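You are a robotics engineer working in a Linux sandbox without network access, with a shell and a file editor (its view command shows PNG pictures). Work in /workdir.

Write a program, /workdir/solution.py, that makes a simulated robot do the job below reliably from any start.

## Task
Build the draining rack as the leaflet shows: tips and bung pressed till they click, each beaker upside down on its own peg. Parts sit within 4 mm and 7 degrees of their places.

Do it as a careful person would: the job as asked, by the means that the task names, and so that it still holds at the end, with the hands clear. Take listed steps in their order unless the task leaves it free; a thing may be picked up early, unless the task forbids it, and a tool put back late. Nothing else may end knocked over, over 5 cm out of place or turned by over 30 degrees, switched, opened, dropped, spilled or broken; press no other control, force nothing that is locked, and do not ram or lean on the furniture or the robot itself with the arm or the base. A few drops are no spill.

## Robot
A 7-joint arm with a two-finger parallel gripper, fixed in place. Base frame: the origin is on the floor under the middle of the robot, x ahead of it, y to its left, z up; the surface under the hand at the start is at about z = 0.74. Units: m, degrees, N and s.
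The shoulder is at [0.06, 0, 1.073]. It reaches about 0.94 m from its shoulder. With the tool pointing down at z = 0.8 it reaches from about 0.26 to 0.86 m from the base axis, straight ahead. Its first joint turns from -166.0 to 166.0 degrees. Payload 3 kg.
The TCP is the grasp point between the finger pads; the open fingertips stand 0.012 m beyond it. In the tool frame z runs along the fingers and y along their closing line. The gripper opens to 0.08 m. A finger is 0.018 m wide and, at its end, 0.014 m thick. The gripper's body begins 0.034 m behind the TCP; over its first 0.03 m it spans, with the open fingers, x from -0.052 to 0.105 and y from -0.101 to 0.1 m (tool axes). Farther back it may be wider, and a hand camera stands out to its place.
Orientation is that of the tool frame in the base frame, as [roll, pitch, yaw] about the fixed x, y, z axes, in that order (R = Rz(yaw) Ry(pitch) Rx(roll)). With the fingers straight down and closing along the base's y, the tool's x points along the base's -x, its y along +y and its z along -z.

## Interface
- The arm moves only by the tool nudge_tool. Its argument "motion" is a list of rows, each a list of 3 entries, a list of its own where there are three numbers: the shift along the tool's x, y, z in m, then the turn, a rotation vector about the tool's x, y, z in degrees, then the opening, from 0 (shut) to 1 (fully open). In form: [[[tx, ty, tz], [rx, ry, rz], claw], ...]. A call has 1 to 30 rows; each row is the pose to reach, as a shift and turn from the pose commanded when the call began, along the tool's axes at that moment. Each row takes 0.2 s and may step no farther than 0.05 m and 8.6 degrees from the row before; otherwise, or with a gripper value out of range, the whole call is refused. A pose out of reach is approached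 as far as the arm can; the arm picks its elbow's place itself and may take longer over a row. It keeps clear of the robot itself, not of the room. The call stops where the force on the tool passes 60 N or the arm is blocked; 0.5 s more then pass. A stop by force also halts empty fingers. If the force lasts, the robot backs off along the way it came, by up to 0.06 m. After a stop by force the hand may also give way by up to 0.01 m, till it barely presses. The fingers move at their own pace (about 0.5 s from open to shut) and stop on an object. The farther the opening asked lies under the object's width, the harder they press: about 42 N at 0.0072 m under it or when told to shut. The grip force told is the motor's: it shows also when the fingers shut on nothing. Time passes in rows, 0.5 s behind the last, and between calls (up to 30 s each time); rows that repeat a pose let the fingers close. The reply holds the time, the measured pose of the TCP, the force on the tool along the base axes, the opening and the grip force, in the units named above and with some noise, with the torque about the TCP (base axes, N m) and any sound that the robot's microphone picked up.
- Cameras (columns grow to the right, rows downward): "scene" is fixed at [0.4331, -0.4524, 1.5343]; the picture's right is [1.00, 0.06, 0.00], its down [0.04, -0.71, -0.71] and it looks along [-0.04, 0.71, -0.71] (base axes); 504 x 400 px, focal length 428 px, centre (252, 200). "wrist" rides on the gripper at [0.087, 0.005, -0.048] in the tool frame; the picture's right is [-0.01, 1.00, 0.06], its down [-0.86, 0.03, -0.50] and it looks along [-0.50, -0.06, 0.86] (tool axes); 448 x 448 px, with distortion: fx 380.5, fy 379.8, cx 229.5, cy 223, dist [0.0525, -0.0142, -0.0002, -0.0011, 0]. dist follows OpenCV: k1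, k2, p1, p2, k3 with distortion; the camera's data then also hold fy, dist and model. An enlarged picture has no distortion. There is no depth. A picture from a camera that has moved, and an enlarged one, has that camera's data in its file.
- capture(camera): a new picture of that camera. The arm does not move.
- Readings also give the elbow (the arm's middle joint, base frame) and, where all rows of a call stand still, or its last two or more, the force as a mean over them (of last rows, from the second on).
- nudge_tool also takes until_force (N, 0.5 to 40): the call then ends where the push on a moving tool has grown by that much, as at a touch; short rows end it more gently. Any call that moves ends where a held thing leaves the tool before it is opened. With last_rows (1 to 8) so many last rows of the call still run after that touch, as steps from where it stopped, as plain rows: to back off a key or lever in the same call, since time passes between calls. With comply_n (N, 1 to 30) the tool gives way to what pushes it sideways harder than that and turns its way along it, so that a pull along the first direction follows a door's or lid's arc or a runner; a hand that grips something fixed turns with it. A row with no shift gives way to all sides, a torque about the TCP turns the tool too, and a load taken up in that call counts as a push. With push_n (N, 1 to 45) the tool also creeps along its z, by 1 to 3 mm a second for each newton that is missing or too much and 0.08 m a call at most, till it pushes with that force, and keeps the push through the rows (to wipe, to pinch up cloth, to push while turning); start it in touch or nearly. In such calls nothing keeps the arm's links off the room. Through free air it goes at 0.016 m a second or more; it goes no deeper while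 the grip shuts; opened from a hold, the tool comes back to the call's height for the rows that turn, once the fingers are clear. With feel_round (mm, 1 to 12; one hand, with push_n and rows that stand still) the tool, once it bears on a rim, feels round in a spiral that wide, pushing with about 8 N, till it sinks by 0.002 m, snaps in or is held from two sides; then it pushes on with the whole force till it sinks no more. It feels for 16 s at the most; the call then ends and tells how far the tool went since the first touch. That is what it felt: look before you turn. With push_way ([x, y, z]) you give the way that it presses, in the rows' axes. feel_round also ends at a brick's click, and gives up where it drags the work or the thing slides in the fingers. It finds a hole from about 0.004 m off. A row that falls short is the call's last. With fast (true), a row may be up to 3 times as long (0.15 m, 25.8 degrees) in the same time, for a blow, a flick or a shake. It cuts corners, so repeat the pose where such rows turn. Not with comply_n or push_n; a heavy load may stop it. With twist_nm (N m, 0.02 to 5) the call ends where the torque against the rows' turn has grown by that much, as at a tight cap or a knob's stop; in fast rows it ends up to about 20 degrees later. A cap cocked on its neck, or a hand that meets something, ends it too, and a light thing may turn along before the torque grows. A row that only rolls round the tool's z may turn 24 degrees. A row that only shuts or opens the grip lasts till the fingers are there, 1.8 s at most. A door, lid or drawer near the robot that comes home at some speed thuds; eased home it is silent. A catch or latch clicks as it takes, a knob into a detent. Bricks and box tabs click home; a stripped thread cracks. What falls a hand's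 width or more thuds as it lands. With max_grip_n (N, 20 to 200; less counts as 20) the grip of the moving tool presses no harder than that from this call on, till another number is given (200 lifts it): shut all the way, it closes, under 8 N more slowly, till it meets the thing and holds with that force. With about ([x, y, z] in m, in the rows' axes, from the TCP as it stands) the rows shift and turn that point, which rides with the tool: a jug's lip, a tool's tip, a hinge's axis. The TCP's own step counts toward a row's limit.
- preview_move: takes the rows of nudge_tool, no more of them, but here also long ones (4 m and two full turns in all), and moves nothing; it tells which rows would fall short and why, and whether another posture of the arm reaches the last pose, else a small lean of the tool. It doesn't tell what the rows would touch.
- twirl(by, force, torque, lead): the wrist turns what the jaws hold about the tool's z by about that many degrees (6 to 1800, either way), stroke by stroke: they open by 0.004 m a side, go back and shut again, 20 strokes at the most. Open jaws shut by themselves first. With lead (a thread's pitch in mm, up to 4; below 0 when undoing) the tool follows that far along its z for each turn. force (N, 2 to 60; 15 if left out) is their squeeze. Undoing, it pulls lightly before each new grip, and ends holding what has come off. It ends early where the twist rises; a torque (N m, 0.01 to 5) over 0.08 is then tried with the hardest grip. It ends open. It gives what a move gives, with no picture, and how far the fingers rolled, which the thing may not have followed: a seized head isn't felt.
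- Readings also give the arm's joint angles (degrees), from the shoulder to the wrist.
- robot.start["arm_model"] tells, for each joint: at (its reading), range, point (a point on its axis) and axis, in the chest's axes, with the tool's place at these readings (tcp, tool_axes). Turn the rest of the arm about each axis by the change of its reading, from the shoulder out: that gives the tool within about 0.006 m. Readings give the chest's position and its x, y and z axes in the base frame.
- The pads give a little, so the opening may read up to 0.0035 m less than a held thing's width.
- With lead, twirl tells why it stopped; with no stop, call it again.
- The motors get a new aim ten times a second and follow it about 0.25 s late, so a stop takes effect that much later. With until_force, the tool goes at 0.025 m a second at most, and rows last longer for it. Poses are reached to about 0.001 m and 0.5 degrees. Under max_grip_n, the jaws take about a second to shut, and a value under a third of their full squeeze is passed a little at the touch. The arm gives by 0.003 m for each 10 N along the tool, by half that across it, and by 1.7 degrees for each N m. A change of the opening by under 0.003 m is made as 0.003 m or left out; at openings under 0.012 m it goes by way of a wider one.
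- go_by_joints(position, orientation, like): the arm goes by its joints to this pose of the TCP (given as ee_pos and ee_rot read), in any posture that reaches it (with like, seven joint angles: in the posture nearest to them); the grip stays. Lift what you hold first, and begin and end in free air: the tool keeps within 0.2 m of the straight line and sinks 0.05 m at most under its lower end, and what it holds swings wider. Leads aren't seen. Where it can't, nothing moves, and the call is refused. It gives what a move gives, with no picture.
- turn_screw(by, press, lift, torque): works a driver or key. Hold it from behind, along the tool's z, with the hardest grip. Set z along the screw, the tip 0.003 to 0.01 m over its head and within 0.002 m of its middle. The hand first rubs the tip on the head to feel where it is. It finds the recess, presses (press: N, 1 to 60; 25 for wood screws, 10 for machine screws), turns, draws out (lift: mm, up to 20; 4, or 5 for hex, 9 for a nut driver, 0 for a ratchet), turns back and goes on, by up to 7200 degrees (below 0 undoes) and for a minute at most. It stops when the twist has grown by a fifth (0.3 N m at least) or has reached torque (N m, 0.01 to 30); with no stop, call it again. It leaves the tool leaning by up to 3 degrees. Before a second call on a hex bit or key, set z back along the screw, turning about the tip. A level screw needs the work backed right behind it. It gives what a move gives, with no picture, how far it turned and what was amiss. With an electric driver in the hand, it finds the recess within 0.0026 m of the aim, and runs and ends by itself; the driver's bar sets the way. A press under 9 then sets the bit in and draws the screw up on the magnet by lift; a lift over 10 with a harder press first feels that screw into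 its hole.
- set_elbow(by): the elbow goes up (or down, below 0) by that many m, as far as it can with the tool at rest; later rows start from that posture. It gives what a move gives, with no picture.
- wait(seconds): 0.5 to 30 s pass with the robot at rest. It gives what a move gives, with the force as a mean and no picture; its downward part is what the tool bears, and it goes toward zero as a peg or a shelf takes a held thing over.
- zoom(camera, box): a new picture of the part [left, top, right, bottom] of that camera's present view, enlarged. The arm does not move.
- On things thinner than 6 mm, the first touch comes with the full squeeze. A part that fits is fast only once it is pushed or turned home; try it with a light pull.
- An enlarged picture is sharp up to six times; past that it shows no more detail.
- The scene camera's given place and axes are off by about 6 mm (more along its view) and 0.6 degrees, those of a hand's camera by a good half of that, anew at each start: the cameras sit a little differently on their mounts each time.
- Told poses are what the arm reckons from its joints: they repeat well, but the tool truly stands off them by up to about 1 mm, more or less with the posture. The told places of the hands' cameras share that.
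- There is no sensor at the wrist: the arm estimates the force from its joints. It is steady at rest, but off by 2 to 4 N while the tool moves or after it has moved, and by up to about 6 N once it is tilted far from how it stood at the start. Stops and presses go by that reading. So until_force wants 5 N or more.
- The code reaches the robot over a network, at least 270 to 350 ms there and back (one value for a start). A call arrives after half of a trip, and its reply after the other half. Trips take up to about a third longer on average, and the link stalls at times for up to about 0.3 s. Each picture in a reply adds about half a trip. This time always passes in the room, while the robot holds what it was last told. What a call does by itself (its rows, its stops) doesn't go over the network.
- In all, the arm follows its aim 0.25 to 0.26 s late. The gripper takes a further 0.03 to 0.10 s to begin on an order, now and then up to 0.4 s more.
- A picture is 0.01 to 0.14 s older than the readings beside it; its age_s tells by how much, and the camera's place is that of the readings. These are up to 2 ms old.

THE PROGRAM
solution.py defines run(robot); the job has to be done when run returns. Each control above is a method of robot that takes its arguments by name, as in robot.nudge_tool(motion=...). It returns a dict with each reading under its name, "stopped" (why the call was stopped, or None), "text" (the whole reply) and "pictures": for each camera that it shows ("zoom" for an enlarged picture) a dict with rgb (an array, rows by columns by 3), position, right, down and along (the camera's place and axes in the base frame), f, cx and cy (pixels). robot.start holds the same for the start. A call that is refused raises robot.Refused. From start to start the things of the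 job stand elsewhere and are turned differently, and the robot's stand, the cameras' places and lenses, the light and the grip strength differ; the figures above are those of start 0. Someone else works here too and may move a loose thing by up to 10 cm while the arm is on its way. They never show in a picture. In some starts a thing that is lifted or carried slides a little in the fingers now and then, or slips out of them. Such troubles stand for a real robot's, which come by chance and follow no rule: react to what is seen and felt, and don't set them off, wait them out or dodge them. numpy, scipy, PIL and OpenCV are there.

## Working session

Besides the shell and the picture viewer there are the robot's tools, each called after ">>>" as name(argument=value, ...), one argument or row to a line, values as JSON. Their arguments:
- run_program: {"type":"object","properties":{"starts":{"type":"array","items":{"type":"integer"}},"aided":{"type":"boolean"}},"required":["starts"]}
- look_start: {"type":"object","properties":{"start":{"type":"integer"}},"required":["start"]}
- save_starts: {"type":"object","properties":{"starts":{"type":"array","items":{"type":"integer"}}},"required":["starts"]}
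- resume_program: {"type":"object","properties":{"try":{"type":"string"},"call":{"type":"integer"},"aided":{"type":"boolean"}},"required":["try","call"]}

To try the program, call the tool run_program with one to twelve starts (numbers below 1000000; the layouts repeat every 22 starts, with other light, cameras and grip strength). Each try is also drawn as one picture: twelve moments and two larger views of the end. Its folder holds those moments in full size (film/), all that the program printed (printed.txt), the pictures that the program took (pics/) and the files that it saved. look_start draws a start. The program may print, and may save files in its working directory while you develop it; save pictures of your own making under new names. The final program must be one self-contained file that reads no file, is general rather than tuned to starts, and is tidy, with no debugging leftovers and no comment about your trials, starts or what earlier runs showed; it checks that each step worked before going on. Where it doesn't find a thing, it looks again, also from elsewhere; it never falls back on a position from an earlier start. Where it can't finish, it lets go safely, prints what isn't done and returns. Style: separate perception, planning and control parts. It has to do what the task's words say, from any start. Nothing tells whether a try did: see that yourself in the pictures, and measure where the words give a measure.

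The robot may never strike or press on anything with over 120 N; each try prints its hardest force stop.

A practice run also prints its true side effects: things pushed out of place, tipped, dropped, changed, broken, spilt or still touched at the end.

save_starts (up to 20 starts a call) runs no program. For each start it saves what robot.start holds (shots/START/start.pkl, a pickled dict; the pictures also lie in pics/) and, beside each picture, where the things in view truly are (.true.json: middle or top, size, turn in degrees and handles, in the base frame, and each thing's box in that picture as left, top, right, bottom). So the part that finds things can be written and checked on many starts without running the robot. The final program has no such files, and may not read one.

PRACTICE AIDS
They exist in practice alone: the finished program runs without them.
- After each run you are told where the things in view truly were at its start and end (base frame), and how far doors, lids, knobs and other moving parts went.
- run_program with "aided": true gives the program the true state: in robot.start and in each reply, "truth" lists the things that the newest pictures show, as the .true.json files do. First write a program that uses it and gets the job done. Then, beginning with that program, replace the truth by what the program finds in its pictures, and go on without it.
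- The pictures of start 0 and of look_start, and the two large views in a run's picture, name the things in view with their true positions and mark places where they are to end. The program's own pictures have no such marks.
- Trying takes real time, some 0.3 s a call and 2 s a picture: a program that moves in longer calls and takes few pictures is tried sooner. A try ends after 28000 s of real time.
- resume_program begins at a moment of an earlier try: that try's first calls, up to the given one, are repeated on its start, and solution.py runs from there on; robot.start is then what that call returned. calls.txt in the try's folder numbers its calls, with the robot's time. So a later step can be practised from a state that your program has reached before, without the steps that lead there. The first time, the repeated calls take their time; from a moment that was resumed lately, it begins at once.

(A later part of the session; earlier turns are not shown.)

```bash
cd /workdir && ls && wc -l src/*.py && cat src/10_geometry.py src/20_parts.py src/30_vision.py
```

```text
build.py
cal0.py
cal4.pkl
cals.pkl
cals2.pkl
col0.py
finals.py
hands.py
kin0.py
leaf0.py
leaf1.py
lg.sh
lib.py
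meas2.py
meas_base.py
meas_parts.py
mont.py
pics
pr_head.py
presses.py
probe_lib.py
runs
shapes0.py
shots
show.py
solution.py
src
src_013
src_014
start0
sub.py
t_bump.py
t_cal.py
t_det.py
t_fall.py
t_false.py
t_feat.py
t_h.py
t_hold.py
t_hold2.py
t_hold3.py
t_leaf.py
t_leaf2.py
t_leaf3.py
t_map.py
t_plan.py
t_rack.py
t_rng.py
t_room.py
t_scene.py
t_sur.py
t_sur2.py
touches.py
vis0.py
   219 src/10_geometry.py
   147 src/20_parts.py
   405 src/30_vision.py
   337 src/40_scene.py
   393 src/50_planning.py
   107 src/60_control.py
   457 src/70_job.py
    74 src/90_dev.py
  2139 total
"""Builds the draining rack in the order of the leaflet.

Perception fits surface models of the parts to the edges in wrist-camera pictures. Planning picks
a grasp that is clear of everything both where a part stands and where it has to go. Control
moves the arm and seats parts by feel. The job at the end ties them together and checks each step.
"""
import itertools
from dataclasses import dataclass, replace
from functools import cached_property

import cv2
import numpy as np
from scipy.optimize import least_squares, linear_sum_assignment
from scipy.spatial import ConvexHull, Delaunay, cKDTree
from scipy.spatial.transform import Rotation

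# ======================================================================================
# Geometry
# ======================================================================================

MM = 1e-3
X, Y, Z = np.eye(3)
inverse = np.linalg.inv


def turn(vector):
    """Rotation matrix of a rotation vector in degrees."""
    return cv2.Rodrigues(np.radians(np.asarray(vector, float)))[0]


def turn_vector(rotation):
    return Rotation.from_matrix(rotation).as_rotvec(degrees=True)


def frame(position=(0, 0, 0), rotation=np.eye(3)):
    pose = np.eye(4)
    pose[:3, :3], pose[:3, 3] = rotation, position
    return pose


def apply(pose, points):
    return np.asarray(points) @ pose[:3, :3].T + pose[:3, 3]


def shifted(pose, offset):
    return frame(offset) @ pose


def turned(pose, vector, pivot=None):
    """The pose turned by a rotation vector about a pivot, by default its own origin."""
    pivot = pose[:3, 3] if pivot is None else pivot
    return frame(pivot, turn(vector)) @ frame(-pivot) @ pose


def unit(vectors):
    return vectors / np.maximum(np.linalg.norm(vectors, axis=-1, keepdims=True), 1e-12)


def heading(vector):
    return np.degrees(np.arctan2(vector[1], vector[0]))


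def toward(angle):
    return np.array([np.cos(np.radians(angle)), np.sin(np.radians(angle)), 0.0])


def wrapped(angle, period=360.0):
    return (angle + period / 2) % period - period / 2


def angle_between(a, b):
    return np.degrees(np.arccos(np.clip(unit(a) @ unit(b), -1, 1)))


def gap(a, b):
    """Distance of two points as seen from above."""
    return float(np.hypot(a[0] - b[0], a[1] - b[1]))


def between(a, b, share):
    return frame(a[:3, 3] + share * (b - a)[:3, 3], a[:3, :3] @ turn(share * turn_vector(a[:3, :3].T @ b[:3, :3])))


def difference(a, b):
    """Distance and angle between two poses."""
    return np.linalg.norm((a - b)[:3, 3]), np.linalg.norm(turn_vector(a[:3, :3].T @ b[:3, :3]))


def gaps(points, point):
    return np.linalg.norm((np.asarray(points) - point)[..., :2], axis=-1)


def hubs(points, known, reach):
    """Further places such that each point is within reach of one of them, or of a known one."""
    left = [point for point in points if all(gap(point, place) > reach for place in known)]
    if not left:
        return []
    options = [(a + b) / 2 for a, b in itertools.combinations_with_replacement(left, 2)]
    place = max(options, key=lambda place: sum(2 - (d / reach) ** 2 for d in gaps(left, place) if d < reach))
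    return [place, *hubs(left, [place], reach)]


def grid(centre, reach, step):
    """A level square of points round the centre."""
    x, y = np.meshgrid(*[np.arange(-reach, reach + step / 2, step)] * 2)
    return np.dstack([x, y, 0 * x]) + centre


class Piece:
    """A profile of (radius, height, shows as an edge), in mm, swept round a point or a rectangle."""

    def __init__(self, profile, core=(0, 0), at=(0, 0, 0), rotation=np.eye(3), facets=6):
        profile = np.array(profile, float)
        angles = np.concatenate([np.linspace(q, q + 1, facets + 1) for q in range(4)]) * np.pi / 2
        corners = np.repeat([(1, 1), (-1, 1), (-1, -1), (1, -1)], facets + 1, axis=0) * core
        rims = corners + profile[:, None, :1] * np.c_[np.cos(angles), np.sin(angles)]
        rims[profile[:, 0] == 0] = 0
        grid = np.dstack([rims, np.repeat(profile[:, 1:2], len(angles), axis=1)])
        middles = (angles + np.append(angles[1:], 2 * np.pi)) / 2
        outward, upward = np.diff(profile[:, :2], axis=0).T[:, :, None]
        normals = np.dstack([upward * np.cos(middles), upward * np.sin(middles), -outward + 0 * middles])
        self.grid = (grid @ rotation.T + at) * MM
        self.normals = unit(normals) @ rotation.T
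        self.sharp = profile[:, 2] > 0

    def faces(self):
        here, beside = self.grid, np.roll(self.grid, -1, axis=1)
        quads = np.stack([here[:-1], beside[:-1], beside[1:], here[1:]], axis=2).reshape(-1, 4, 3)
        real = np.linalg.norm(np.cross(quads[:, 2] - quads[:, 0], quads[:, 3] - quads[:, 1]), axis=1) > 1e-9
        return quads[real], self.normals.reshape(-1, 3)[real]

    def edges(self):
        """Rows of start, end, the normals of both neighbouring faces, and whether the edge is sharp."""
        padded = np.concatenate([self.normals[:1], self.normals, self.normals[-1:]])
        sharp = np.broadcast_to(self.sharp[:, None], self.grid.shape[:2])
        around = np.dstack([self.grid, np.roll(self.grid, -1, axis=1), padded[:-1], padded[1:], sharp])
        along = np.dstack([self.grid[:-1], self.grid[1:], np.roll(self.normals, 1, axis=1), self.normals,
                           0 * sharp[1:]])
        return np.vstack([around.reshape(-1, 13), along.reshape(-1, 13)])


class Shape:
    """The surface of a rigid thing, with sample points on all lines that can show as edges."""

    def __init__(self, pieces, scale=1.0, spacing=1.5):
        quads, self.normals = (np.concatenate(part) for part in zip(*(p.faces() for p in pieces)))
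        self.quads = scale * quads
        edges = np.vstack([p.edges() for p in pieces])
        spans = edges[:, 3:6] - edges[:, :3]
        lengths = np.linalg.norm(spans, axis=1)
        marks = np.arange(spacing * MM / 2, lengths.sum(), spacing * MM)
        index = np.searchsorted(np.cumsum(lengths), marks)
        share = (np.cumsum(lengths)[index] - marks) / lengths[index]
        self.points = scale * (edges[index, 3:6] - share[:, None] * spans[index])
        self.tangents = unit(spans[index])
        self.sides = np.stack([edges[index, 6:9], edges[index, 9:12]])
        self.side_heights = (self.sides * self.points).sum(axis=2)
        self.sharp = edges[index, 12] > 0
        self.low, self.high = self.quads.min(axis=(0, 1)), self.quads.max(axis=(0, 1))
        self.middle, self.radius = (self.low + self.high) / 2, np.linalg.norm(self.high - self.low) / 2
        self.skin, self.skin_normals = self.surface(300)
        self.usual_outline = len(self.outline(np.array([0.1, 0.1, 0.3]))[0])

    @cached_property
    def hull(self):
        return ConvexHull(self.quads.reshape(-1, 3))

    @cached_property
    def corners(self):
        return self.hull.points[self.hull.vertices]

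    @cached_property
    def cloud(self):
        """Surface points about a millimetre apart."""
        return np.float32(self.surface(min(int(2 * self.hull.area / MM ** 2), 150000))[0])

    def resting(self, rotation):
        """The pose with this rotation that has the middle over the origin and the lowest point level with it."""
        x, y, _ = rotation @ self.middle
        return frame((-x, -y, -(self.corners @ rotation[2]).min()), rotation)

    def encloses(self, points, margin=0.0):
        """Which of the points lie within the convex hull."""
        return np.all(points @ self.hull.equations[:, :3].T + self.hull.equations[:, 3] < margin, axis=1)

    def hides(self, eye, points):
        """Which of the points this surface hides from the eye, all in the shape's own frame."""
        corners, rays = self.quads - eye, points - eye
        heights = np.einsum("ij,ij->i", corners[:, 0], self.normals)
        front = heights < 0
        fences = unit(np.cross(np.roll(corners[front], -1, axis=1), corners[front]))
        inside = np.ones((len(points), front.sum()), bool)
        for side in range(4):
            inside &= rays @ fences[:, side].T >= -1e-9
        ray, quad = np.nonzero(inside)
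        behind = np.einsum("ij,ij->i", rays[ray], self.normals[front][quad]) - heights[front][quad]
        hidden = np.zeros(len(points), bool)
        hidden[ray[behind < -0.15 * MM]] = True
        return hidden

    def outline(self, eye, most=None):
        """Points and tangents of the edges seen from the eye."""
        left, right = self.sides @ eye > self.side_heights
        index = np.flatnonzero((left != right) | (self.sharp & left))
        if most and len(index) > most:
            index = index[np.arange(most) * len(index) // most]
        index = index[~self.hides(eye, self.points[index])]
        return self.points[index], self.tangents[index]

    def surface(self, count):
        """Points spread evenly over the surface, with their normals."""
        random = np.random.default_rng(0)
        triangles = np.concatenate([self.quads[:, [0, 1, 2]], self.quads[:, [0, 2, 3]]])
        areas = np.linalg.norm(np.cross(*(triangles[:, k] - triangles[:, 0] for k in (1, 2))), axis=1)
        index = np.searchsorted(np.cumsum(areas), (np.arange(count) + 0.5) / count * areas.sum())
        points = np.einsum("ij,ijk->ik", random.dirichlet(np.ones(3), count), triangles[index])
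        return points, np.tile(self.normals, (2, 1))[index]


# ======================================================================================
# The parts, in mm at nominal size, with z up from each part's foot
# ======================================================================================

PEG_SOCKETS = [(x, 46) for x in (-117, -39, 39, 117)]
HOOP_SOCKETS = [(x, y) for x in (-142, -105, -68) for y in (-16, -72)]
PANEL_DISCS = [(x, 62) for x in (-44.4, -14.8, 14.8, 44.4)]
PEG_PIVOT, PEG_PLAY = 24, 3.5
LEAFLET_SLOPE, LEAFLET_FOOT = 60, 5 * MM


def rounded(radius, height, fillet, sharp=0):
    """Profile of a rounded upper corner and the flat top inside it."""
    return [(radius, height - fillet, 0), (radius - 0.29 * fillet, height - 0.29 * fillet, sharp),
            (radius - fillet + 0.01, height, 0), (0, height, 0)]


def socket(at, outer, top, bore, chamfer, **form):
    profile = [(outer, 16, 0), (outer, top, 1), (bore + chamfer, top, 0), (bore, top - chamfer, 1), (bore, 16, 0)]
    return Piece(profile, at=(*at, 0), **form)


def stripe(radius, core, at, facets=1):
    return Piece([(radius, 0, 1), (0, 0, 0)], core, at, facets=facets)


def wire(path, radius):
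    """Round rods from corner to corner of a path in the y-z plane."""
    return [Piece([(radius, 0, 0), (radius, np.hypot(y1 - y0, z1 - z0), 0)], at=(0, y0, z0), facets=4,
                  rotation=turn(-X * heading((z1 - z0, y1 - y0))))
            for (y0, z0), (y1, z1) in zip(path, path[1:])]


RACK = [
    Piece([(3, 0, 0), *rounded(3, 16, 3)], core=(157, 87), facets=2),
    *(socket(at, 9.83, 31.8, 4.86, 0.8) for at in PEG_SOCKETS),
    *(socket(at, 7.86, 29.9, 3.54, 1.7) for at in HOOP_SOCKETS),
    socket((-12, -44), 33.3, 29.9, 28.75, 1.8, facets=10),
    socket((78, -44), 4.1, 24, 0.1, 1.5, core=(42.7, 28.7), facets=1),
    socket((143, -44), 10.35, 24.7, 5.33, 0.8),
    *(stripe(0.94, (149.5, 0), (0, y, 16.35)) for y in (-80.15, -4.5, 2.7, 9.9, 74.8))]
PANEL = [stripe(0.1, (60.7, 34.2), (0, 44.8, 0.05)), *(stripe(8.5, (0, 0), (*at, 0.1), 4) for at in PANEL_DISCS)]
LEAFLET = [stripe(0.1, (210, 148.5), (-126.2, 148.5, 0)), *PANEL]
DISH = [Piece([(0, 0, 0), (1.5, 0, 0), (3, 1.8, 0), (3, 24.1, 1), (0.4, 24.1, 1), (0.4, 3, 0), (0, 3, 0)],
              core=(38.9, 24.9), facets=2)]
BUNG = [Piece([(0, 0, 0), (3.6, 0, 0), (5.1, 1.5, 0), (5.1, 6.3, 0), (8.9, 6.3, 0), (10.44, 7.8, 0),
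               (10.44, 22.2, 0), (9.07, 23.65, 1), (0, 23.65, 0)])]
GRATE = [
    Piece([(0, 0, 0), (0.01, 0, 0), (1, 1, 0), *rounded(1, 7.7, 1, 1)], core=(36.6, 22.3), facets=1),
    Piece([(2.5, 7.7, 0), *rounded(2.5, 36, 2.5)], core=(3.3, 10), facets=2),
    *(stripe(1.88, (0, 15.4), (side * (11.67 + 9 * k), 0, 8.35), 2) for side in (1, -1) for k in range(3))]
HOOP = [
    Piece([(0, 78.9, 0), (0.01, 78.9, 0), (1.8, 79.6, 0), (2.5, 81.4, 0), *rounded(2.5, 91.9, 2.5)],
          core=(3.5, 12.5), facets=2),
    *wire([(-28, 0), (-28, 75), (-26.3, 80.6), (-22.6, 83.9), (-18, 85), (18, 85), (22.6, 83.9), (26.3, 80.6),
           (28, 75), (28, 0)], 2.95)]
POT = [Piece([(0, 0, 0), (26, 0, 0), (27.8, 1.8, 0), (27.8, 79.7, 1), (25.9, 79.7, 1), (25.9, 3, 0), (0, 3, 0)],
             facets=10)]
INSERT = [Piece([(0, 0, 0), (22, 0, 0), (23.8, 2, 0), (23.8, 7.1, 1), (3.8, 7.1, 0), (3.8, 84.8, 0), (5.85, 84.8, 0),
                 (7.85, 86.8, 0), (7.85, 101.2, 0), (5.9, 103.2, 0), (0, 103.2, 0)], facets=8)]
PEG = [Piece([(0, 0, 0), (3, 0, 0), (4.5, 1.5, 0), (4.5, 15.3, 0), (9.47, 15.3, 0), (9.47, 18.7, 0), (6.6, 21, 0),
              (6.6, 90.3, 1), (4.55, 90.3, 0), (4.55, 97.7, 0), (3.4, 99.2, 1), (0, 99.2, 0)])]
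TIP = [Piece([(0, 9, 0), (4.9, 9, 0), (4.9, 0, 1), (10.05, 0, 1), *rounded(10.05, 13.6, 1, 1)])]
BEAKER = [Piece([(0, 64.4, 0), (21.7, 64.4, 0), (25.8, 0, 1), (27.75, 0, 1), *rounded(23.7, 67.7, 2, 1)], facets=10)]


@dataclass(frozen=True)
class Hold:
    """Where the TCP goes on a part, the width between the pads, and the turn of their closing line from y."""
    at: tuple
    width: float
    yaw: float = 0
    cost: float = 0


@dataclass(frozen=True, eq=False)
class Kind:
    """A kind of part: its looks, its seats on the rack, how deep it goes into them, and how it is handled.

    Holds are for the upright part. Falls are its turns about x and y when it has fallen over, pinches are
    where it can be gripped then, and rights is the tilt from which it stands up by itself.
    """
    name: str
    tint: str
    pieces: list
    seats: list
    depth: float
    holds: list
    falls: list
    pinches: list
    rights: float = 0
    round: bool = True
    squeeze: float = 200
    pressed: bool = False
    clicks: bool = False
    scale: float = 1.0

    @cached_property
    def shape(self):
        return Shape(self.pieces, self.scale)

    @property
    def stands(self):
        return self.rights > 0

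    @property
    def wobbles(self):
        """Pegs have some play in their sockets, and what is on them leans along."""
        return self.seats[0][:2] in PEG_SOCKETS
< truncated lines 393-574 >
... tints(self):
        light, red, yellow = cv2.split(self.colours())
        strength, hue = cv2.cartToPolar(red, yellow, angleInDegrees=True)
        return {"pale": (strength < 0.12) & (light > -0.3), "grey": strength < 0.17,
                "dark": (strength < 0.17) & (light < -0.3), "vivid": strength > 0.11,
                "teal": (strength > 0.14) & (hue > 175) & (hue < 232)}

    @cached_property
    def slopes(self):
        """Gradients of brightness and colour along both picture axes, in 1/64 of the picture's grain."""
        logs = np.log(np.float32(self.rgb) + 40)
        red, green, blue = cv2.split(cv2.GaussianBlur(logs, (0, 0), 1.2))
        layers = cv2.merge([cv2.GaussianBlur(logs.mean(axis=2), (0, 0), 0.9),
                            1.5 * (red - green), 1.5 * (blue - (red + green) / 2)])
        slopes = [cv2.Scharr(layers, cv2.CV_32F, *order, scale=1 / 32) for order in ((1, 0), (0, 1))]
        grain = max(np.median(np.linalg.norm(slopes[0][::3, ::3], axis=2)), 0.002)
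        return [np.int16(slope * (64 / grain)) for slope in slopes]

    def edge_peaks(self, pixels, normals, reach):
        """Along each normal: where edges cross it, how distinct they are (0 to 1) and how strong."""
        offsets = np.arange(-np.ceil(reach) - 1, np.ceil(reach) + 2)
        spots = np.float32(pixels[:, None] + offsets[:, None] * normals[:, None])
        right, down = (cv2.remap(slope, spots, None, cv2.INTER_LINEAR) / np.float32(64) for slope in self.slopes)
        nx, ny = np.float32(normals.T[:, :, None, None])
        across = ((right * nx + down * ny) ** 2).sum(axis=2)
        aligned = (across / ((right ** 2 + down ** 2).sum(axis=2) + 1e-9))[:, 1:-1]
        strength = np.sqrt(across)
        before, here, after = strength[:, :-2], strength[:, 1:-1], strength[:, 2:]
        peak = (here > before) & (here >= after)
        places = offsets[1:-1] + peak * 0.5 * (before - after) / np.minimum(before - 2 * here + after, -1e-6)
        return places, peak * here ** 3 / (here ** 3 + 2.5 ** 3) * aligned ** 3, here

    def edge_near(self, pixels, normals, width):
        places, distinct, _ = self.edge_peaks(pixels, normals, 4)
        return (distinct * np.exp(-0.5 * (places / width) ** 2)).max(axis=1)

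    def edge_maps(self, tint=None):
        """One layer for each direction, high near edges of that direction that border on the tint."""
        right, down = (np.float32(slope) / 64 for slope in self.slopes)
        xx, xy, yy = (np.einsum("ijk,ijk->ij", a, b) for a, b in ((right, right), (right, down), (down, down)))
        block = np.ones((3, 3), np.uint8)
        allowed = self.clear * (cv2.dilate(np.uint8(self.tints[tint]), block, iterations=2) if tint else np.uint8(1))
        layers = []
        for c, s, _ in np.float32([toward(180 * k / DIRECTIONS) for k in range(DIRECTIONS)]):
            across = c * c * xx + 2 * c * s * xy + s * s * yy
            distinct = across / (across + 4 ** 2) * (across / (xx + yy + 1e-6)) ** 2 * allowed
            layers.append(cv2.blur(cv2.dilate(distinct, block), (3, 3)) - 0.7 * cv2.blur(distinct, (25, 25)))
        return np.int8(100 * np.stack(layers))


def hidden_by(things, eye, points):
    """Which of the points are hidden from the eye behind one of the things."""
    hidden = np.zeros(len(points), bool)
    rays = unit(points - eye)
    for thing in things:
        to_middle = thing.middle - eye
        near = ~hidden & (to_middle @ to_middle - (rays @ to_middle) ** 2 < thing.shape.radius ** 2)
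        if near.any():
            to_thing = inverse(thing.pose)
            hidden[near] = thing.shape.hides(apply(to_thing, eye), apply(to_thing, points[near]))
    return hidden


def outline(shape, view, to_camera, others=()):
    """The shape's visible edge points, with their pixels, edge normals and pixels per mm."""
    points, tangents = shape.outline(inverse(to_camera)[:3, 3])
    local = apply(to_camera, points)
    pixels = view.pixels(local)
    normals = unit(view.pixels(apply(to_camera, points + 1e-4 * tangents)) - pixels)[:, ::-1] * (1, -1)
    seen = view.shows(pixels)
    seen[seen] = ~hidden_by(others, view.pose[:3, 3], apply(view.pose, local[seen]))
    return points[seen], pixels[seen], normals[seen], view.f * MM / local[seen, 2]


def fit(shape, views, to_camera, spread, reaches, others=(), start=None):
    """Pulls a shape's outline onto the edges in the views, looking less far (mm) in each round.

    to_camera(x, view) places the shape for the parameters x, which are expected within spread of
    zero. Returns them, the share of the outline that lies on edges, and the number of its points.
    """
    spread = np.float64(spread)
    x = np.zeros(len(spread)) if start is None else start
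    for reach in reaches:
        tracks = []
        for view in views:
            points, pixels, normals, scale = outline(shape, view, to_camera(x, view), others)
            if len(points) >= 5:
                moved = [view.pixels(apply(to_camera(x + step, view), points)) for step in np.diag(spread * 1e-3)]
                slopes = ((np.array(moved) - pixels) * normals).sum(axis=2).T * 1e3
                tracks.append((slopes, scale, *view.edge_peaks(pixels, normals, max(reach * scale.max(), 3))))
        if not tracks:
            return x, 0.0, 0
        move = np.zeros(len(x))
        for blur in reach * np.array([0.5, 0.5, 0.4, 0.3, 0.25, 0.2]):
            matrix, vector, found = np.eye(len(x)), -x / spread, []
            for slopes, scale, places, distinct, strength in tracks:
                width = np.maximum(blur * scale, 0.8)
                near = distinct * np.exp(-0.5 * ((places - (slopes @ move)[:, None]) / width[:, None]) ** 2)
                pull = near * np.sqrt(strength)
                aims = (pull * places).sum(axis=1) / (pull.sum(axis=1) + 1e-12)
                found.append(near.max(axis=1))
                weights = found[-1] / (found[-1] + 0.3) / (2 * width) ** 2
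                matrix = matrix + slopes.T @ (weights[:, None] * slopes)
                vector = vector + slopes.T @ (weights * aims)
            move = np.linalg.solve(matrix, vector)
        x = x + move * spread
    found = np.concatenate(found)
    return x, found.mean(), len(found)


def views_of(thing, views):
    """Those views in whose field the thing may lie."""
    def in_field(view):
        local = apply(inverse(view.pose), thing.middle)
        margin = view.f * thing.shape.radius / max(local[2], 0.02)
        return np.all(np.abs(view.pixels(local) - view.size / 2) < view.size / 2 + margin)
    return [view for view in views if in_field(view)]


def refined(thing, views, others=(), spread=(4, 4, 3, 1, 1, 4), reaches=(5, 2.5, 1.2), axes=None):
    """The thing at the nearby pose that fits the views best; spread is in mm along and degrees about the axes."""
    axes = frame(thing.middle) if axes is None else axes

    def pose(x):
        return axes @ frame(x[:3] * MM, turn(x[3:])) @ inverse(axes) @ thing.pose
    x, quality, count = fit(thing.shape, views_of(thing, views), lambda x, view: inverse(view.pose) @ pose(x),
                            spread, reaches, [other for other in others if other is not thing])
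    return replace(thing, pose=pose(x), quality=quality, sightings=count / thing.shape.usual_outline)


def own_edges(thing, views, others=()):
    """The share of the outline on edges; rare directions count more, and lines that run on past the thing less."""
    total = weight = 0.0
    for view in views_of(thing, views):
        _, pixels, normals, _ = outline(thing.shape, view, inverse(view.pose) @ thing.pose, others)
        if len(pixels) >= 5:
            tangents = normals[:, ::-1] * (1, -1)
            past = tangents * (np.ptp(pixels @ tangents.T, axis=0)[:, None] + 6)
            runs_on = np.maximum(*(view.edge_near(pixels + side * past, normals, 2.5) for side in (1, -1)))
            usual = normals.T @ normals / len(normals) + 0.1 * np.eye(2)
            rarity = np.einsum("ij,jk,ik->i", normals, inverse(usual), normals) ** 2
            total += rarity @ (view.edge_near(pixels, normals, 0.8) * (1 - 0.7 * runs_on))
            weight += rarity.sum()
    return total / max(weight, 1)


def surface_pixels(thing, view, others=()):
    """Pixels at which the view shows the thing's surface."""
    eye = view.pose[:3, 3]
    points, normals = apply(thing.pose, thing.shape.skin), thing.shape.skin_normals @ thing.pose[:3, :3].T
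    points = points[np.einsum("ij,ij->i", unit(eye - points), normals) > 0.3]
    pixels = view.project(points[~hidden_by([thing, *others], eye, points)])
    return pixels[view.shows(pixels)]


def tinted_share(thing, views, others=()):
    hits = [view.sample(view.tints[thing.kind.tint], surface_pixels(thing, view, others))
            for view in views_of(thing, views)]
    return sum(map(np.sum, hits)) / max(sum(map(len, hits)), 1)


def mean_hue(thing, views, others=()):
    colours = [view.sample(view.colours(), surface_pixels(thing, view, others)) for view in views_of(thing, views)]
    return heading(np.median(np.concatenate(colours)[:, 1:], axis=0))


def candidates(shape, tint, views, spots, rests, count, tile=0.08):
    """Tries each rest pose on each spot; returns the poses whose outlines meet the most edges."""
    maps = [view.edge_maps(tint) for view in views]
    busy, seen = np.zeros((2, len(spots)))
    for view, layers in zip(views, maps):
        pixels = view.project(spots + np.mean([apply(rest, shape.middle) for rest in rests], axis=0))
        window = int(2 * shape.radius * view.f / (view.pose[2, 3] - spots[0, 2])) + 1
        edges = cv2.boxFilter(np.float32(layers.max(axis=0) > 45), -1, (window, window), normalize=False)
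        busy += view.shows(pixels) & (view.sample(edges, pixels) > 2 * window)
        seen += view.shows(pixels)
    spots = spots[busy > 0.6 * seen]
    _, tiles = np.unique(spots[:, :2] // tile, axis=0, return_inverse=True)
    best, choice = np.zeros(len(spots)), np.zeros(len(spots), int)
    for members in (np.flatnonzero(tiles == k) for k in np.unique(tiles)):
        centre = spots[members].mean(axis=0)
        column = np.concatenate([spots[members[::7]], spots[members[::7]] + shape.high * Z])
        shares = np.array([view.shows(view.project(column)).mean() for view in views])
        chosen = [k for k in np.argsort(-shares)[:4] if shares[k] > 0.2]
        for number, rest in enumerate(rests):
            total, weight = np.zeros((2, len(members)))
            for view, layers in ((views[k], maps[k]) for k in chosen):
                to_camera = inverse(view.pose) @ shifted(rest, centre)
                points, tangents = shape.outline(inverse(to_camera)[:3, 3], 48)
                local = apply(to_camera, points)
                along = view.pixels(apply(to_camera, points + 1e-4 * tangents)) - view.pixels(local)
                layer = np.rint((heading(along.T) + 90) * DIRECTIONS / 180).astype(int) % DIRECTIONS
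                lens = np.array([(view.f, 0, view.centre[0] + 0.5), (0, view.f, view.centre[1] + 0.5), Z])
                offsets = lens @ ((spots[members] - centre) @ view.pose[:3, :3]).T
                u, v, depth = np.float32(lens @ local.T)[:, :, None] + np.float32(offsets)[:, None]
                columns, rows = (np.int32(np.clip(a / depth, 0, n - 1)) for a, n in zip((u, v), view.size.tolist()))
                shown = view.clear[rows, columns]
                total += (layers[layer[:, None], rows, columns] * shown).sum(axis=0) / 100 / (len(points) + 1)
                weight += shown.sum(axis=0) / (len(points) + 1)
            score = total / (weight + 0.5)
            better = score > best[members]
            best[members[better]], choice[members[better]] = score[better], number
    poses = []
    while len(poses) < count and best.max(initial=0) > 0.15:
        k = best.argmax()
        poses.append(shifted(rests[choice[k]], spots[k]))
        best[np.linalg.norm(spots - spots[k], axis=1) < 10 * MM] = 0
    return poses


def spot_rack(view, level):
    """The rack's pose and scale from the pattern of its dark holes, with the holes that were seen."""
    eye, way = view.pose[:3, 3], view.pose[:3, 2]
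    plane = grid(eye + way * (level + 30 * MM - eye[2]) / way[2], 0.35, MM)
    pixels = np.float32(view.project(plane))
    light = cv2.GaussianBlur(cv2.remap(tones(view.rgb)[:, :, 0], pixels, None, cv2.INTER_LINEAR), (0, 0), 0.7)
    ring = np.uint8(np.abs(np.linalg.norm(grid(np.zeros(3), 7, 1), axis=2) - 6.7) < 0.5)
    depth = cv2.GaussianBlur(cv2.erode(light, ring) - light, (0, 0), 1.0) * view.shows(pixels)
    peaks = (depth == cv2.dilate(depth, np.ones((13, 13)))) & (depth > 0.17)
    darkest = np.argsort(-depth[peaks])[:40]
    blobs, pixels, depth = (layer[peaks][darkest] for layer in (plane @ (1, 1j, 0), pixels, depth))
    holes = np.array([(*at, 31) for at in PEG_SOCKETS] + [(*at, 29) for at in HOOP_SOCKETS] + [(143, -44, 24)]) * MM
    pattern = holes @ (1, 1j, 0)
    best, result = 0, None
    for a, b in ((0, 3), (1, 3), (5, 2), (9, 1), (9, 0), (4, 1)):
        similarities = (blobs[None] - blobs[:, None]) / (pattern[b] - pattern[a])
        for i, j in np.argwhere(np.abs(np.abs(similarities) - 1) < 0.15):
            misses = np.abs((blobs[i] + similarities[i, j] * (pattern - pattern[a]))[:, None] - blobs)
            met = misses.min(axis=1) < 4 * MM
            score = depth[misses.argmin(axis=1)[met]].sum()
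            if met.sum() >= 7 and score > best:
                origin = blobs[i] - similarities[i, j] * pattern[a]
                pose = frame((origin.real, origin.imag, level), turn(Z * np.angle(similarities[i, j], deg=True)))
                best, result = score, (pose, holes[met], pixels[misses.argmin(axis=1)[met]])
    return result


def calibrate(camera, views, level):
    """Finds the rack, the size of the kit and the camera's mounting error together; None if it can't."""
    sightings = [(view, *found) for view in views if (found := spot_rack(view, level))]
    if len(sightings) < 2:
        return None

    def rack_pose(x):
        return sightings[0][1] @ frame(x[:3] * MM, turn(Z * x[3]))

    def error(x):
        return frame(x[5:8] * MM, turn(x[8:]))

    def to_camera(x, view):
        return inverse(view.told @ error(x)) @ rack_pose(x) @ np.diag([1 + x[4]] * 3 + [1])

    def misses(x):
        return np.concatenate([x / spread] + [(view.pixels(apply(to_camera(x, view), holes)) - pixels).ravel()
                                              for view, _, holes, pixels in sightings])
    spread = np.array([20, 20, 20, 3, 0.06, 4, 4, 4, 0.4, 0.4, 0.4])
    x = least_squares(misses, np.zeros(11), loss="soft_l1", x_scale=spread).x
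    x, quality, _ = fit(Shape(RACK, spacing=2.5), views, to_camera, spread, (4, 2.5, 1.5, 1.2), start=x)
    if quality < 0.45:
        return None
    camera.error = error(x)
    return Thing(Shape(RACK, 1 + x[4], 2.5), rack_pose(x)), 1 + x[4]
```

```bash
cd /workdir && cat src/40_scene.py
```

```text
# ======================================================================================
# Perception: what is where
# ======================================================================================

LEAST_QUALITY, LEAST_SCORE = 0.3, 0.24


def rest_poses(kind, fall=(0, 0)):
    """The poses of a part on a tray or the table, at all headings; an upright hoop leans in its holders."""
    lying = max(fall) % 180 > 0
    step = np.clip(0.35 / kind.shape.radius, 6, 20) if lying else 180 if kind.round else 9
    leans = (-6, 0, 6) if kind.name == "hoop" and not lying else (0,)
    return [shifted(kind.shape.resting(turn(Z * yaw) @ turn(Y * lean + (*fall, 0))), Z * 2 * MM)
            for yaw in np.arange(0, 360 if lying else 180, step) for lean in leans]


def track_held(held, view, taken, first_view):
    """A held part, given in the tool frame, as the view shows it; it may have slid or swung between the pads.

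    A slip counts for less if it would also have fitted the first view, which shows the part as it was taken.
    """
    tool, first_tool, tight = view.tool, first_view.tool, (0.5, 0.6, 0.3, 0.4, 0.5, 0.6)
    axes = frame(tool[:3, 3], tool_rotation(heading(tool[:3, 1]) - 90))

    def fitted(x, z, swing, spread):
        start = axes @ frame(MM * np.array([x, 0, z]), turn(Y * swing)) @ inverse(axes)
        return refined(held.moved(start @ tool), [view], (), spread, (4, 2.5, 2), axes).moved(inverse(tool))

    def at_first(slip):
        return refined(taken.moved(first_tool @ slip @ inverse(first_tool)), [first_view], (), tight, (2.5, 2)).quality

    def best(slips, spread):
        options = [(0, 0, 0, steady)]
        for part in (fitted(*slip, spread) for slip in slips):
            if part.quality > steady.quality:
                slip = part.pose @ inverse(steady.pose)
                distance, angle = difference(np.eye(4), slip)
                doubt = max(at_first(slip) - usual + 0.05, 0) + 0.002 * (distance / MM + angle / 2)
                options.append((part.quality - doubt, distance, angle, part))
        return max(options, key=lambda option: option[0])

    steady, usual = fitted(0, 0, 0, tight), at_first(np.eye(4))
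    sliding, distance, _, slid = best([(0, z, 0) for z in range(-4, 17, 4)], (0.4, 0.6, 3, 0.4, 0.7, 0.6))
    swinging, _, angle, swung = best(itertools.product((0, -5, 5), (0, 6), range(-20, 21, 10)), (2, 0.6, 3, 0.7, 5, 1))
    scores = [steady.quality if steady.sightings > 0.08 else 1,
              sliding - (0.025 if distance > 2.5 * MM else 0.1), swinging - (0.14 if angle > 5 else 0.25)]
    note('hand', held.kind.name, np.argmax(scores), 'w %.1f r %.2f' % (view.opening * 1000, usual), *['| %s q %.2f' % (dpose(held.pose, t.pose), t.quality) for t in (steady, slid, swung)])  # DEV
    return (steady, slid, swung)[np.argmax(scores)]


def ground_edges(plane, views, things):
    """Which points of a level grid show an edge that is not one of the things', and which are seen at all."""
    votes, seen = np.zeros((2, *plane.shape[:2]), np.float32)
    for view in views:
        bare = np.uint8(view.clear)
        for thing in things:
            cv2.fillConvexPoly(bare, cv2.convexHull(np.int32(view.project(thing.corners).clip(-9999, 9999))), 0)
        bare = cv2.erode(bare, np.ones((7, 7)))
        edges = np.uint8(np.linalg.norm(np.float32(np.dstack(view.slopes)), axis=2) > 3.5 * 64)
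        pixels = view.project(plane)
        votes += view.sample(cv2.morphologyEx(edges, cv2.MORPH_CLOSE, np.ones((3, 3))) & bare, pixels)
        seen += view.sample(bare, pixels)
    return np.float32(votes > 0.6 * seen), np.float32(seen > 0)


def long_lines(edges, seen):
    """The cells on long straight edges: the rims of the trays and the table's own edges."""
    lines = np.zeros(edges.shape, np.uint8)
    for angle in range(0, 180, 2):
        end = np.rint(32 * toward(angle)[:2]).astype(int)
        line = cv2.line(np.zeros((65, 65), np.uint8), 32 - end, 32 + end, 1)
        for_it, in_all = (cv2.filter2D(layer, -1, line / line.sum()) for layer in (edges, seen))
        lines |= cv2.dilate(np.uint8((for_it > 0.93 * in_all) & (in_all > 0.55)), line)
    inset = cv2.GaussianBlur(np.float32(lines), (0, 0), 2.0)
    return (inset > 0.3) & (inset > 0.93 * cv2.dilate(inset, np.ones((3, 3))))


class Scene:
    """The rack, the leaflet, the rims of the trays and all parts, loose or fitted."""

    def __init__(self, rack, scale, shoulder):
        self.rack, self.level, self.shoulder = rack, rack.pose[2, 3], shoulder
        self.kinds = {kind.name: replace(kind, scale=scale) for kind in PARTS}
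        self.leaflet, self.hues = None, []
        self.loose, self.fitted = [], {}
        self.first_views, self.first_parts, self.phantoms = [], [], []
        self.table = self.bumps = np.empty((0, 3))

    def things(self, without=()):
        return [thing for thing in (self.rack, self.leaflet, *self.loose, *self.fitted.values())
                if thing and thing not in without]

    def spots(self, centre, reach):
        spots = grid((*centre[:2], self.level), reach, 4 * MM).reshape(-1, 3)
        distances = gaps(spots, self.shoulder)
        return spots[(distances > 0.25) & (distances < 1.0) & (gaps(spots, centre) < reach)]

    def elbow_room(self, spots, without=()):
        """How far each spot is from the nearest bump or thing."""
        taken = np.vstack([self.bumps, *(apply(thing.pose, thing.shape.cloud[::20]) for thing in self.things(without))])
        return cKDTree(taken[:, :2]).query(spots[:, :2])[0]

    def add_bumps(self, points):
        self.bumps = np.vstack([self.bumps, points])

    def missing(self):
        """The kinds of which not all parts are known."""
        return [kind for kind in self.kinds.values()
                if sum(thing.kind is kind for thing in self.things()) < len(kind.seats)]

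    def open_seats(self, kind):
        return [number for number in range(len(kind.seats)) if (kind.name, number) not in self.fitted]

    def seat(self, kind, number, lean=(0, 0, 0)):
        """The pose that a part has to get; a peg, and what is on it, may lean."""
        seat = self.rack.pose @ frame(np.array(kind.seats[number]) * kind.mm)
        return turned(seat, lean, self.pivot(number)) if kind.wobbles else seat

    def to_come(self, kind):
        """The parts that are yet to be fitted before those of this kind, each in its seat."""
        earlier = itertools.takewhile(lambda other: other is not kind, self.kinds.values())
        return [Thing(other.shape, self.seat(other, number), other)
                for other in earlier for number in self.open_seats(other)]

    def pivot(self, number):
        return apply(self.rack.pose, np.array([*PEG_SOCKETS[number], PEG_PIVOT]) * self.kinds["peg"].mm)

    def lean(self, part, number):
        """How a peg leans, as a rotation vector, by a sighting of it, of its tip or of its beaker."""
        axis = part.pose[:3, 2] if part.kind.name == "beaker" else unit(part.top - self.pivot(number))
        lean = np.degrees(np.cross(Z, axis))
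        return unit(lean) * min(np.linalg.norm(lean), PEG_PLAY)

    def misfit(self, part, number):
        """How far a part is beside and above its seat, and by how many degrees it is tilted or turned."""
        error = inverse(self.seat(part.kind, number, self.lean(part, number))) @ part.pose
        x, y, z = apply(error, part.shape.middle) - part.shape.middle
        twist = 0 if part.kind.round else wrapped(heading(error[:3, 0]), 180)
        return np.hypot(x, y), z, np.hypot(angle_between(error[:3, 2], Z), twist)

    def sits(self, part, number):
        beside, above, angle = self.misfit(part, number)
        return np.hypot(beside, above) < 3.5 * MM and angle < 6 and (above < 2 * MM or not part.kind.pressed)

    def pairs(self, kind):
        """The loose parts of a kind that may go next, each with the number of an open seat."""
        seats = self.open_seats(kind)
        parts = sorted((part for part in self.loose if part.kind is kind),
                       key=lambda part: gap(part.middle, self.rack.middle))
        if kind.name == "beaker":
            errors = [[wrapped(part.hue - self.hues[number]) ** 2 for part in parts] for number in seats]
            pairs = [(parts[column], seats[row]) for row, column in zip(*linear_sum_assignment(errors))]
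        else:
            pairs = list(itertools.product(parts, seats))
        return [(part, number) for part, number in pairs if number == seats[0] or self.astray(part)]

    def astray(self, part):
        """Whether a loose part has fallen over or is on the rack."""
        foot = apply(inverse(self.rack.pose), [(*part.middle[:2], self.level + 8 * MM)])
        return part.fallen or bool(self.rack.shape.encloses(foot)[0])

    def entered(self, kind):
        """A loose part that sits in its seat or only wants pressing home, with the seat's number; or two Nones."""
        for part, number in self.pairs(kind) if kind not in self.missing() else ():
            beside, above, angle = self.misfit(part, number)
            on_its_way = kind.pressed and beside < 3.5 * MM and angle < 8 and abs(above) < kind.depth * kind.mm
            if on_its_way or self.sits(part, number):
                return part, number
        return None, None

    def accept(self, part, number):
        """Counts a part as fitted."""
        if part.kind.pressed:
            part.pose = self.seat(part.kind, number)
        self.loose.remove(part)
        self.fitted[part.kind.name, number] = part

    def review(self, views):
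        """Counts the fitted parts as loose again that don't seem to sit; a part vouches for those under it."""
        self.find_rack(views)
        uppermost = {part.kind.seats[key[1]][:2]: key for key, part in self.fitted.items()}
        for name, number in uppermost.values():
            part = self.fitted[name, number]
            fresh = self.refit(part, views)
            note('review', name, number, 'q %.2f s %.2f' % (fresh.quality, fresh.sightings), np.array(self.misfit(fresh, number)) * (1000, 1000, 1))  # DEV
            if fresh.sightings > 1 and not (self.confirms(fresh, views, part) and self.sits(fresh, number)):
                self.loose.append(self.fitted.pop((name, number)))

    def confirms(self, thing, views, replaced=None):
        """Whether a fitted thing met enough edges, and has the colour that it should have."""
        others = self.things([thing, replaced])
        return thing.quality > LEAST_QUALITY and (not thing.kind or tinted_share(thing, views, others) > 0.4)

    def refit(self, part, views):
        """The best fit of a part near its pose; tall parts are also tried leaning, and poor fits shifted."""
        def fitted(pose):
            return refined(replace(part, pose=pose), views, self.things([part]), (3, 3, 2, 3, 3, 4))
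        sides = [toward(angle) for angle in range(0, 360, 60)]
        first = fitted(part.pose)
        fits = [first] + [fitted(turned(part.pose, 7 * side)) for side in sides if part.shape.high[2] > 0.05]
        best = max(fits, key=lambda thing: thing.quality + 0.02 * (thing is first))
        fits = [best] + [fitted(shifted(part.pose, 8 * MM * side)) for side in sides if best.quality < 0.55]
        return max(fits, key=lambda thing: thing.quality + 0.1 * (thing is best))

    def update(self, part, views):
        """Fits a part to the views again; tells whether it is still there."""
        fresh = self.refit(part, views)
        if fresh.sightings > 0.2 and self.confirms(fresh, views, part):
            part.pose, part.quality = fresh.pose, fresh.quality
            return True
        return False

    def drop_absent(self, views):
        """Forgets the loose parts whose places are in plain view and empty; returns them."""
        fits = [(part, refined(part, views, self.things(), (2, 2, 1, 1, 1, 2), (4, 1.5))) for part in self.loose]
        absent = [part for part, fresh in fits if fresh.sightings > 0.6 and not self.confirms(fresh, views, part)]
        self.loose = [part for part in self.loose if part not in absent]
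        return absent

    def peg_lean(self, number, view):
        peg = refined(self.fitted["peg", number], [view], self.things(), (0.3, 0.3, 0.2, 1.5, 1.5, 0.01),
                      (5, 2.5, 1.5), frame(self.pivot(number)))
        note('peg', self.lean(peg, number), 'q %.2f' % peg.quality)  # DEV
        return self.lean(peg, number)

    def track_rack(self, views, guesses=()):
        """Follows the rack, which slides easily, with all that is on it; tells whether it was made out."""
        others = self.things([self.rack])
        last = shifted(self.rack.pose, Z * (self.level - self.rack.pose[2, 3]))
        starts = [(last, (3, 1.5, 1))] + [(pose, (12, 7, 4, 2, 1)) for pose in (last, *guesses)]
        fits = [refined(replace(self.rack, pose=pose), views, others, (3, 3, 0.5, 0.01, 0.01, 1), reaches)
                for pose, reaches in starts]
        best = max(fits, key=lambda thing: thing.quality)
        note('rack', dpose(self.rack.pose, best.pose), 'q %.2f s %.2f' % (best.quality, best.sightings))  # DEV
        if best.quality < 0.42 or best.sightings < 0.06:
            return False
        motion = best.pose @ inverse(self.rack.pose)
        for thing in (self.rack, *self.fitted.values()):
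            thing.pose = motion @ thing.pose
        return True

    def find_rack(self, views):
        """Finds the rack again after it has been moved."""
        if self.track_rack(views):
            return True
        rests = [frame(rotation=turn(Z * yaw) @ self.rack.pose[:3, :3]) for yaw in range(-40, 41, 2)]
        plain = Shape(RACK[:-5], self.kinds["peg"].scale, 2.5)
        return self.track_rack(views, candidates(plain, None, views, self.spots(self.rack.middle, 0.16), rests, 8))

    def find_leaflet(self, views):
        """Finds the leaflet by its plan of the finished rack, and reads the beakers' colours off it."""
        facing = heading(self.shoulder - self.rack.middle)
        rests = [frame(Z * LEAFLET_FOOT, turn(Z * (facing + 90 + yaw)) @ turn(X * LEAFLET_SLOPE))
                 for yaw in range(-72, 73, 8)]
        panel, sheet = Shape(PANEL), Shape(LEAFLET, spacing=3)
        found = [refined(Thing(panel, pose), views, spread=(4, 4, 1, 0.3, 0.3, 5))
                 for pose in candidates(panel, None, views, self.spots(self.rack.middle, 0.6), rests, 16)]
        found = [thing for thing in found if thing.quality > 0.65 and thing.sightings > 1.2]
        if found:
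            pose = max(found, key=lambda thing: thing.quality).pose
            self.leaflet = refined(Thing(sheet, pose), views, spread=(3, 3, 1, 0.5, 0.5, 2), reaches=(8, 4, 2))
            discs = [Thing(Shape([Piece([(5, 0, 0), (4, 0.1, 0), (0, 0.1, 0)], at=(*at, 0))]), self.leaflet.pose)
                     for at in PANEL_DISCS]
            self.hues = [mean_hue(disc, views) for disc in discs]

    def score(self, part, views):
        """How well the views bear out a fitted part: by its edges, its colour, and how often it shows."""
        tinted = min(tinted_share(part, views, self.things()) / 0.7, 1)
        return own_edges(part, views, self.things()) * tinted * min(part.sightings / min(len(views) / 3, 2), 1)

    def right_way_round(self, part, views):
        """The part as fitted, or turned end for end if it can rest like that and accounts for more edges so."""
        self.flip = 0  # DEV
        if not part.fallen and (0, 180) not in part.kind.falls:
            return part
        flipped = self.refit(replace(part, pose=turned(part.pose, 180 * part.pose[:3, 1], part.middle)), views)
        self.flip = flipped.evidence / max(part.evidence, 1e-6)  # DEV
        return flipped if flipped.evidence > part.evidence * (1 + 0.05 * part.pose[2, 2]) else part

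    def is_phantom(self, part):
        """Whether the fingers found nothing there, or the same edges showed while the part was elsewhere."""
        if any(part.kind is other.kind and part.overlaps(other) for other in self.phantoms):
            return True
        at_first = [other for other in self.first_parts if other.kind is part.kind]
        if len(at_first) < len(part.kind.seats) or any(map(part.overlaps, at_first)):
            return False
        before = refined(part, self.first_views, [self.rack, *self.first_parts], (2, 2, 1, 1, 1, 2), (3, 1.2))
        return before.sightings > 1 and before.quality > 0.7 * part.quality

    def guesses(self, kind, views, spots, anyhow):
        """Poses at which a part may be: upright on the spots, or anyhow, also fallen over or on the rack."""
        poses, falls = [], [(0, 0)]
        if anyhow:
            on_rack = spots[self.rack.shape.encloses(apply(inverse(self.rack.pose), spots + Z * 8 * MM))]
            spots = np.vstack([spots, on_rack + Z * 15 * MM, on_rack + Z * 25 * MM])
            poses, falls = [self.seat(kind, number) for number in self.open_seats(kind)], falls + kind.falls
        for fall in falls:
            poses += candidates(kind.shape, kind.tint, views, spots, rest_poses(kind, fall), 2 * len(kind.seats) + 6)
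        return poses

    def find_parts(self, views, spots, anyhow):
        """Adds the missing parts that the views show on the spots."""
        found = [refined(Thing(kind.shape, pose, kind), views, self.things(),
                         (4, 4, 4, 8, 8, 8) if anyhow else (4, 4, 2, 4, 4, 5), (6, 4, 2.5, 1.2))
                 for kind in self.missing() for pose in self.guesses(kind, views, spots, anyhow)]
        scores = {part: self.score(part, views) for part in found}
        self.found = list(scores.items())  # DEV
        for guess in sorted(found, key=scores.get, reverse=True):
            if scores[guess] < 0.17 or guess.kind not in self.missing() or any(map(guess.overlaps, self.things())):
                continue
            part = self.right_way_round(self.refit(guess, views), views)
            if self.score(part, views) > LEAST_SCORE and not self.is_phantom(part):
                note('found', part.kind.name, part.middle * 1000, 'score %.2f>%.2f tilt %.0f flip %.2f' % (scores[guess], self.score(part, views), part.tilt, self.flip))  # DEV
                part.hue = mean_hue(part, views, self.things())
                self.loose.append(part)

    def remember(self, views):
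        """Keeps how things stood at first, the bumps on the table (rims, holders of hoops and pegs) and its flat spots."""
        self.first_views, self.first_parts = views, [replace(part) for part in self.loose]
        plane = grid(self.rack.pose[:3, 3] + Z * 7 * MM, 0.74, 2 * MM)
        edges, seen = ground_edges(plane, views, self.things())
        legs = {"hoop": (-28, 28), "peg": (0,)}
        feet = [apply(part.pose, Y * y * part.kind.mm) for part in self.loose for y in legs.get(part.kind.name, ())]
        holders = [grid((x, y, self.level + 16 * MM), 6 * MM, 4 * MM).reshape(-1, 3) for x, y, _ in feet]
        rims = plane[long_lines(edges, seen)] + Z * 5.4 * MM
        for part in self.loose:
            rims = rims[~part.shape.encloses(apply(inverse(part.pose), rims), 0.5 * MM)]
        self.bumps = np.vstack([rims, *holders])

        spots = plane[::5, ::5].reshape(-1, 3) - Z * 7 * MM
        plain = (cv2.blur(edges, (71, 71)) < 0.01) & (cv2.blur(seen, (71, 71)) > 0.9)
        corners = np.vstack([thing.corners[:, :2] for thing in self.things()])
        middles = np.array([part.middle[:2] for part in (self.rack, *self.loose)])
        row = np.linalg.svd(middles - middles.mean(axis=0))[2][0]
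        beyond = [middles.mean(axis=0) + 0.9 * side * row for side in (1, -1)]
        among, beside = (Delaunay(np.vstack([corners, *more])).find_simplex(spots[:, :2]) >= 0 for more in ([], beyond))
        self.table = spots[(among | (beside & plain[::5, ::5].ravel())) & (gaps(spots, self.shoulder) > 0.3)]
```

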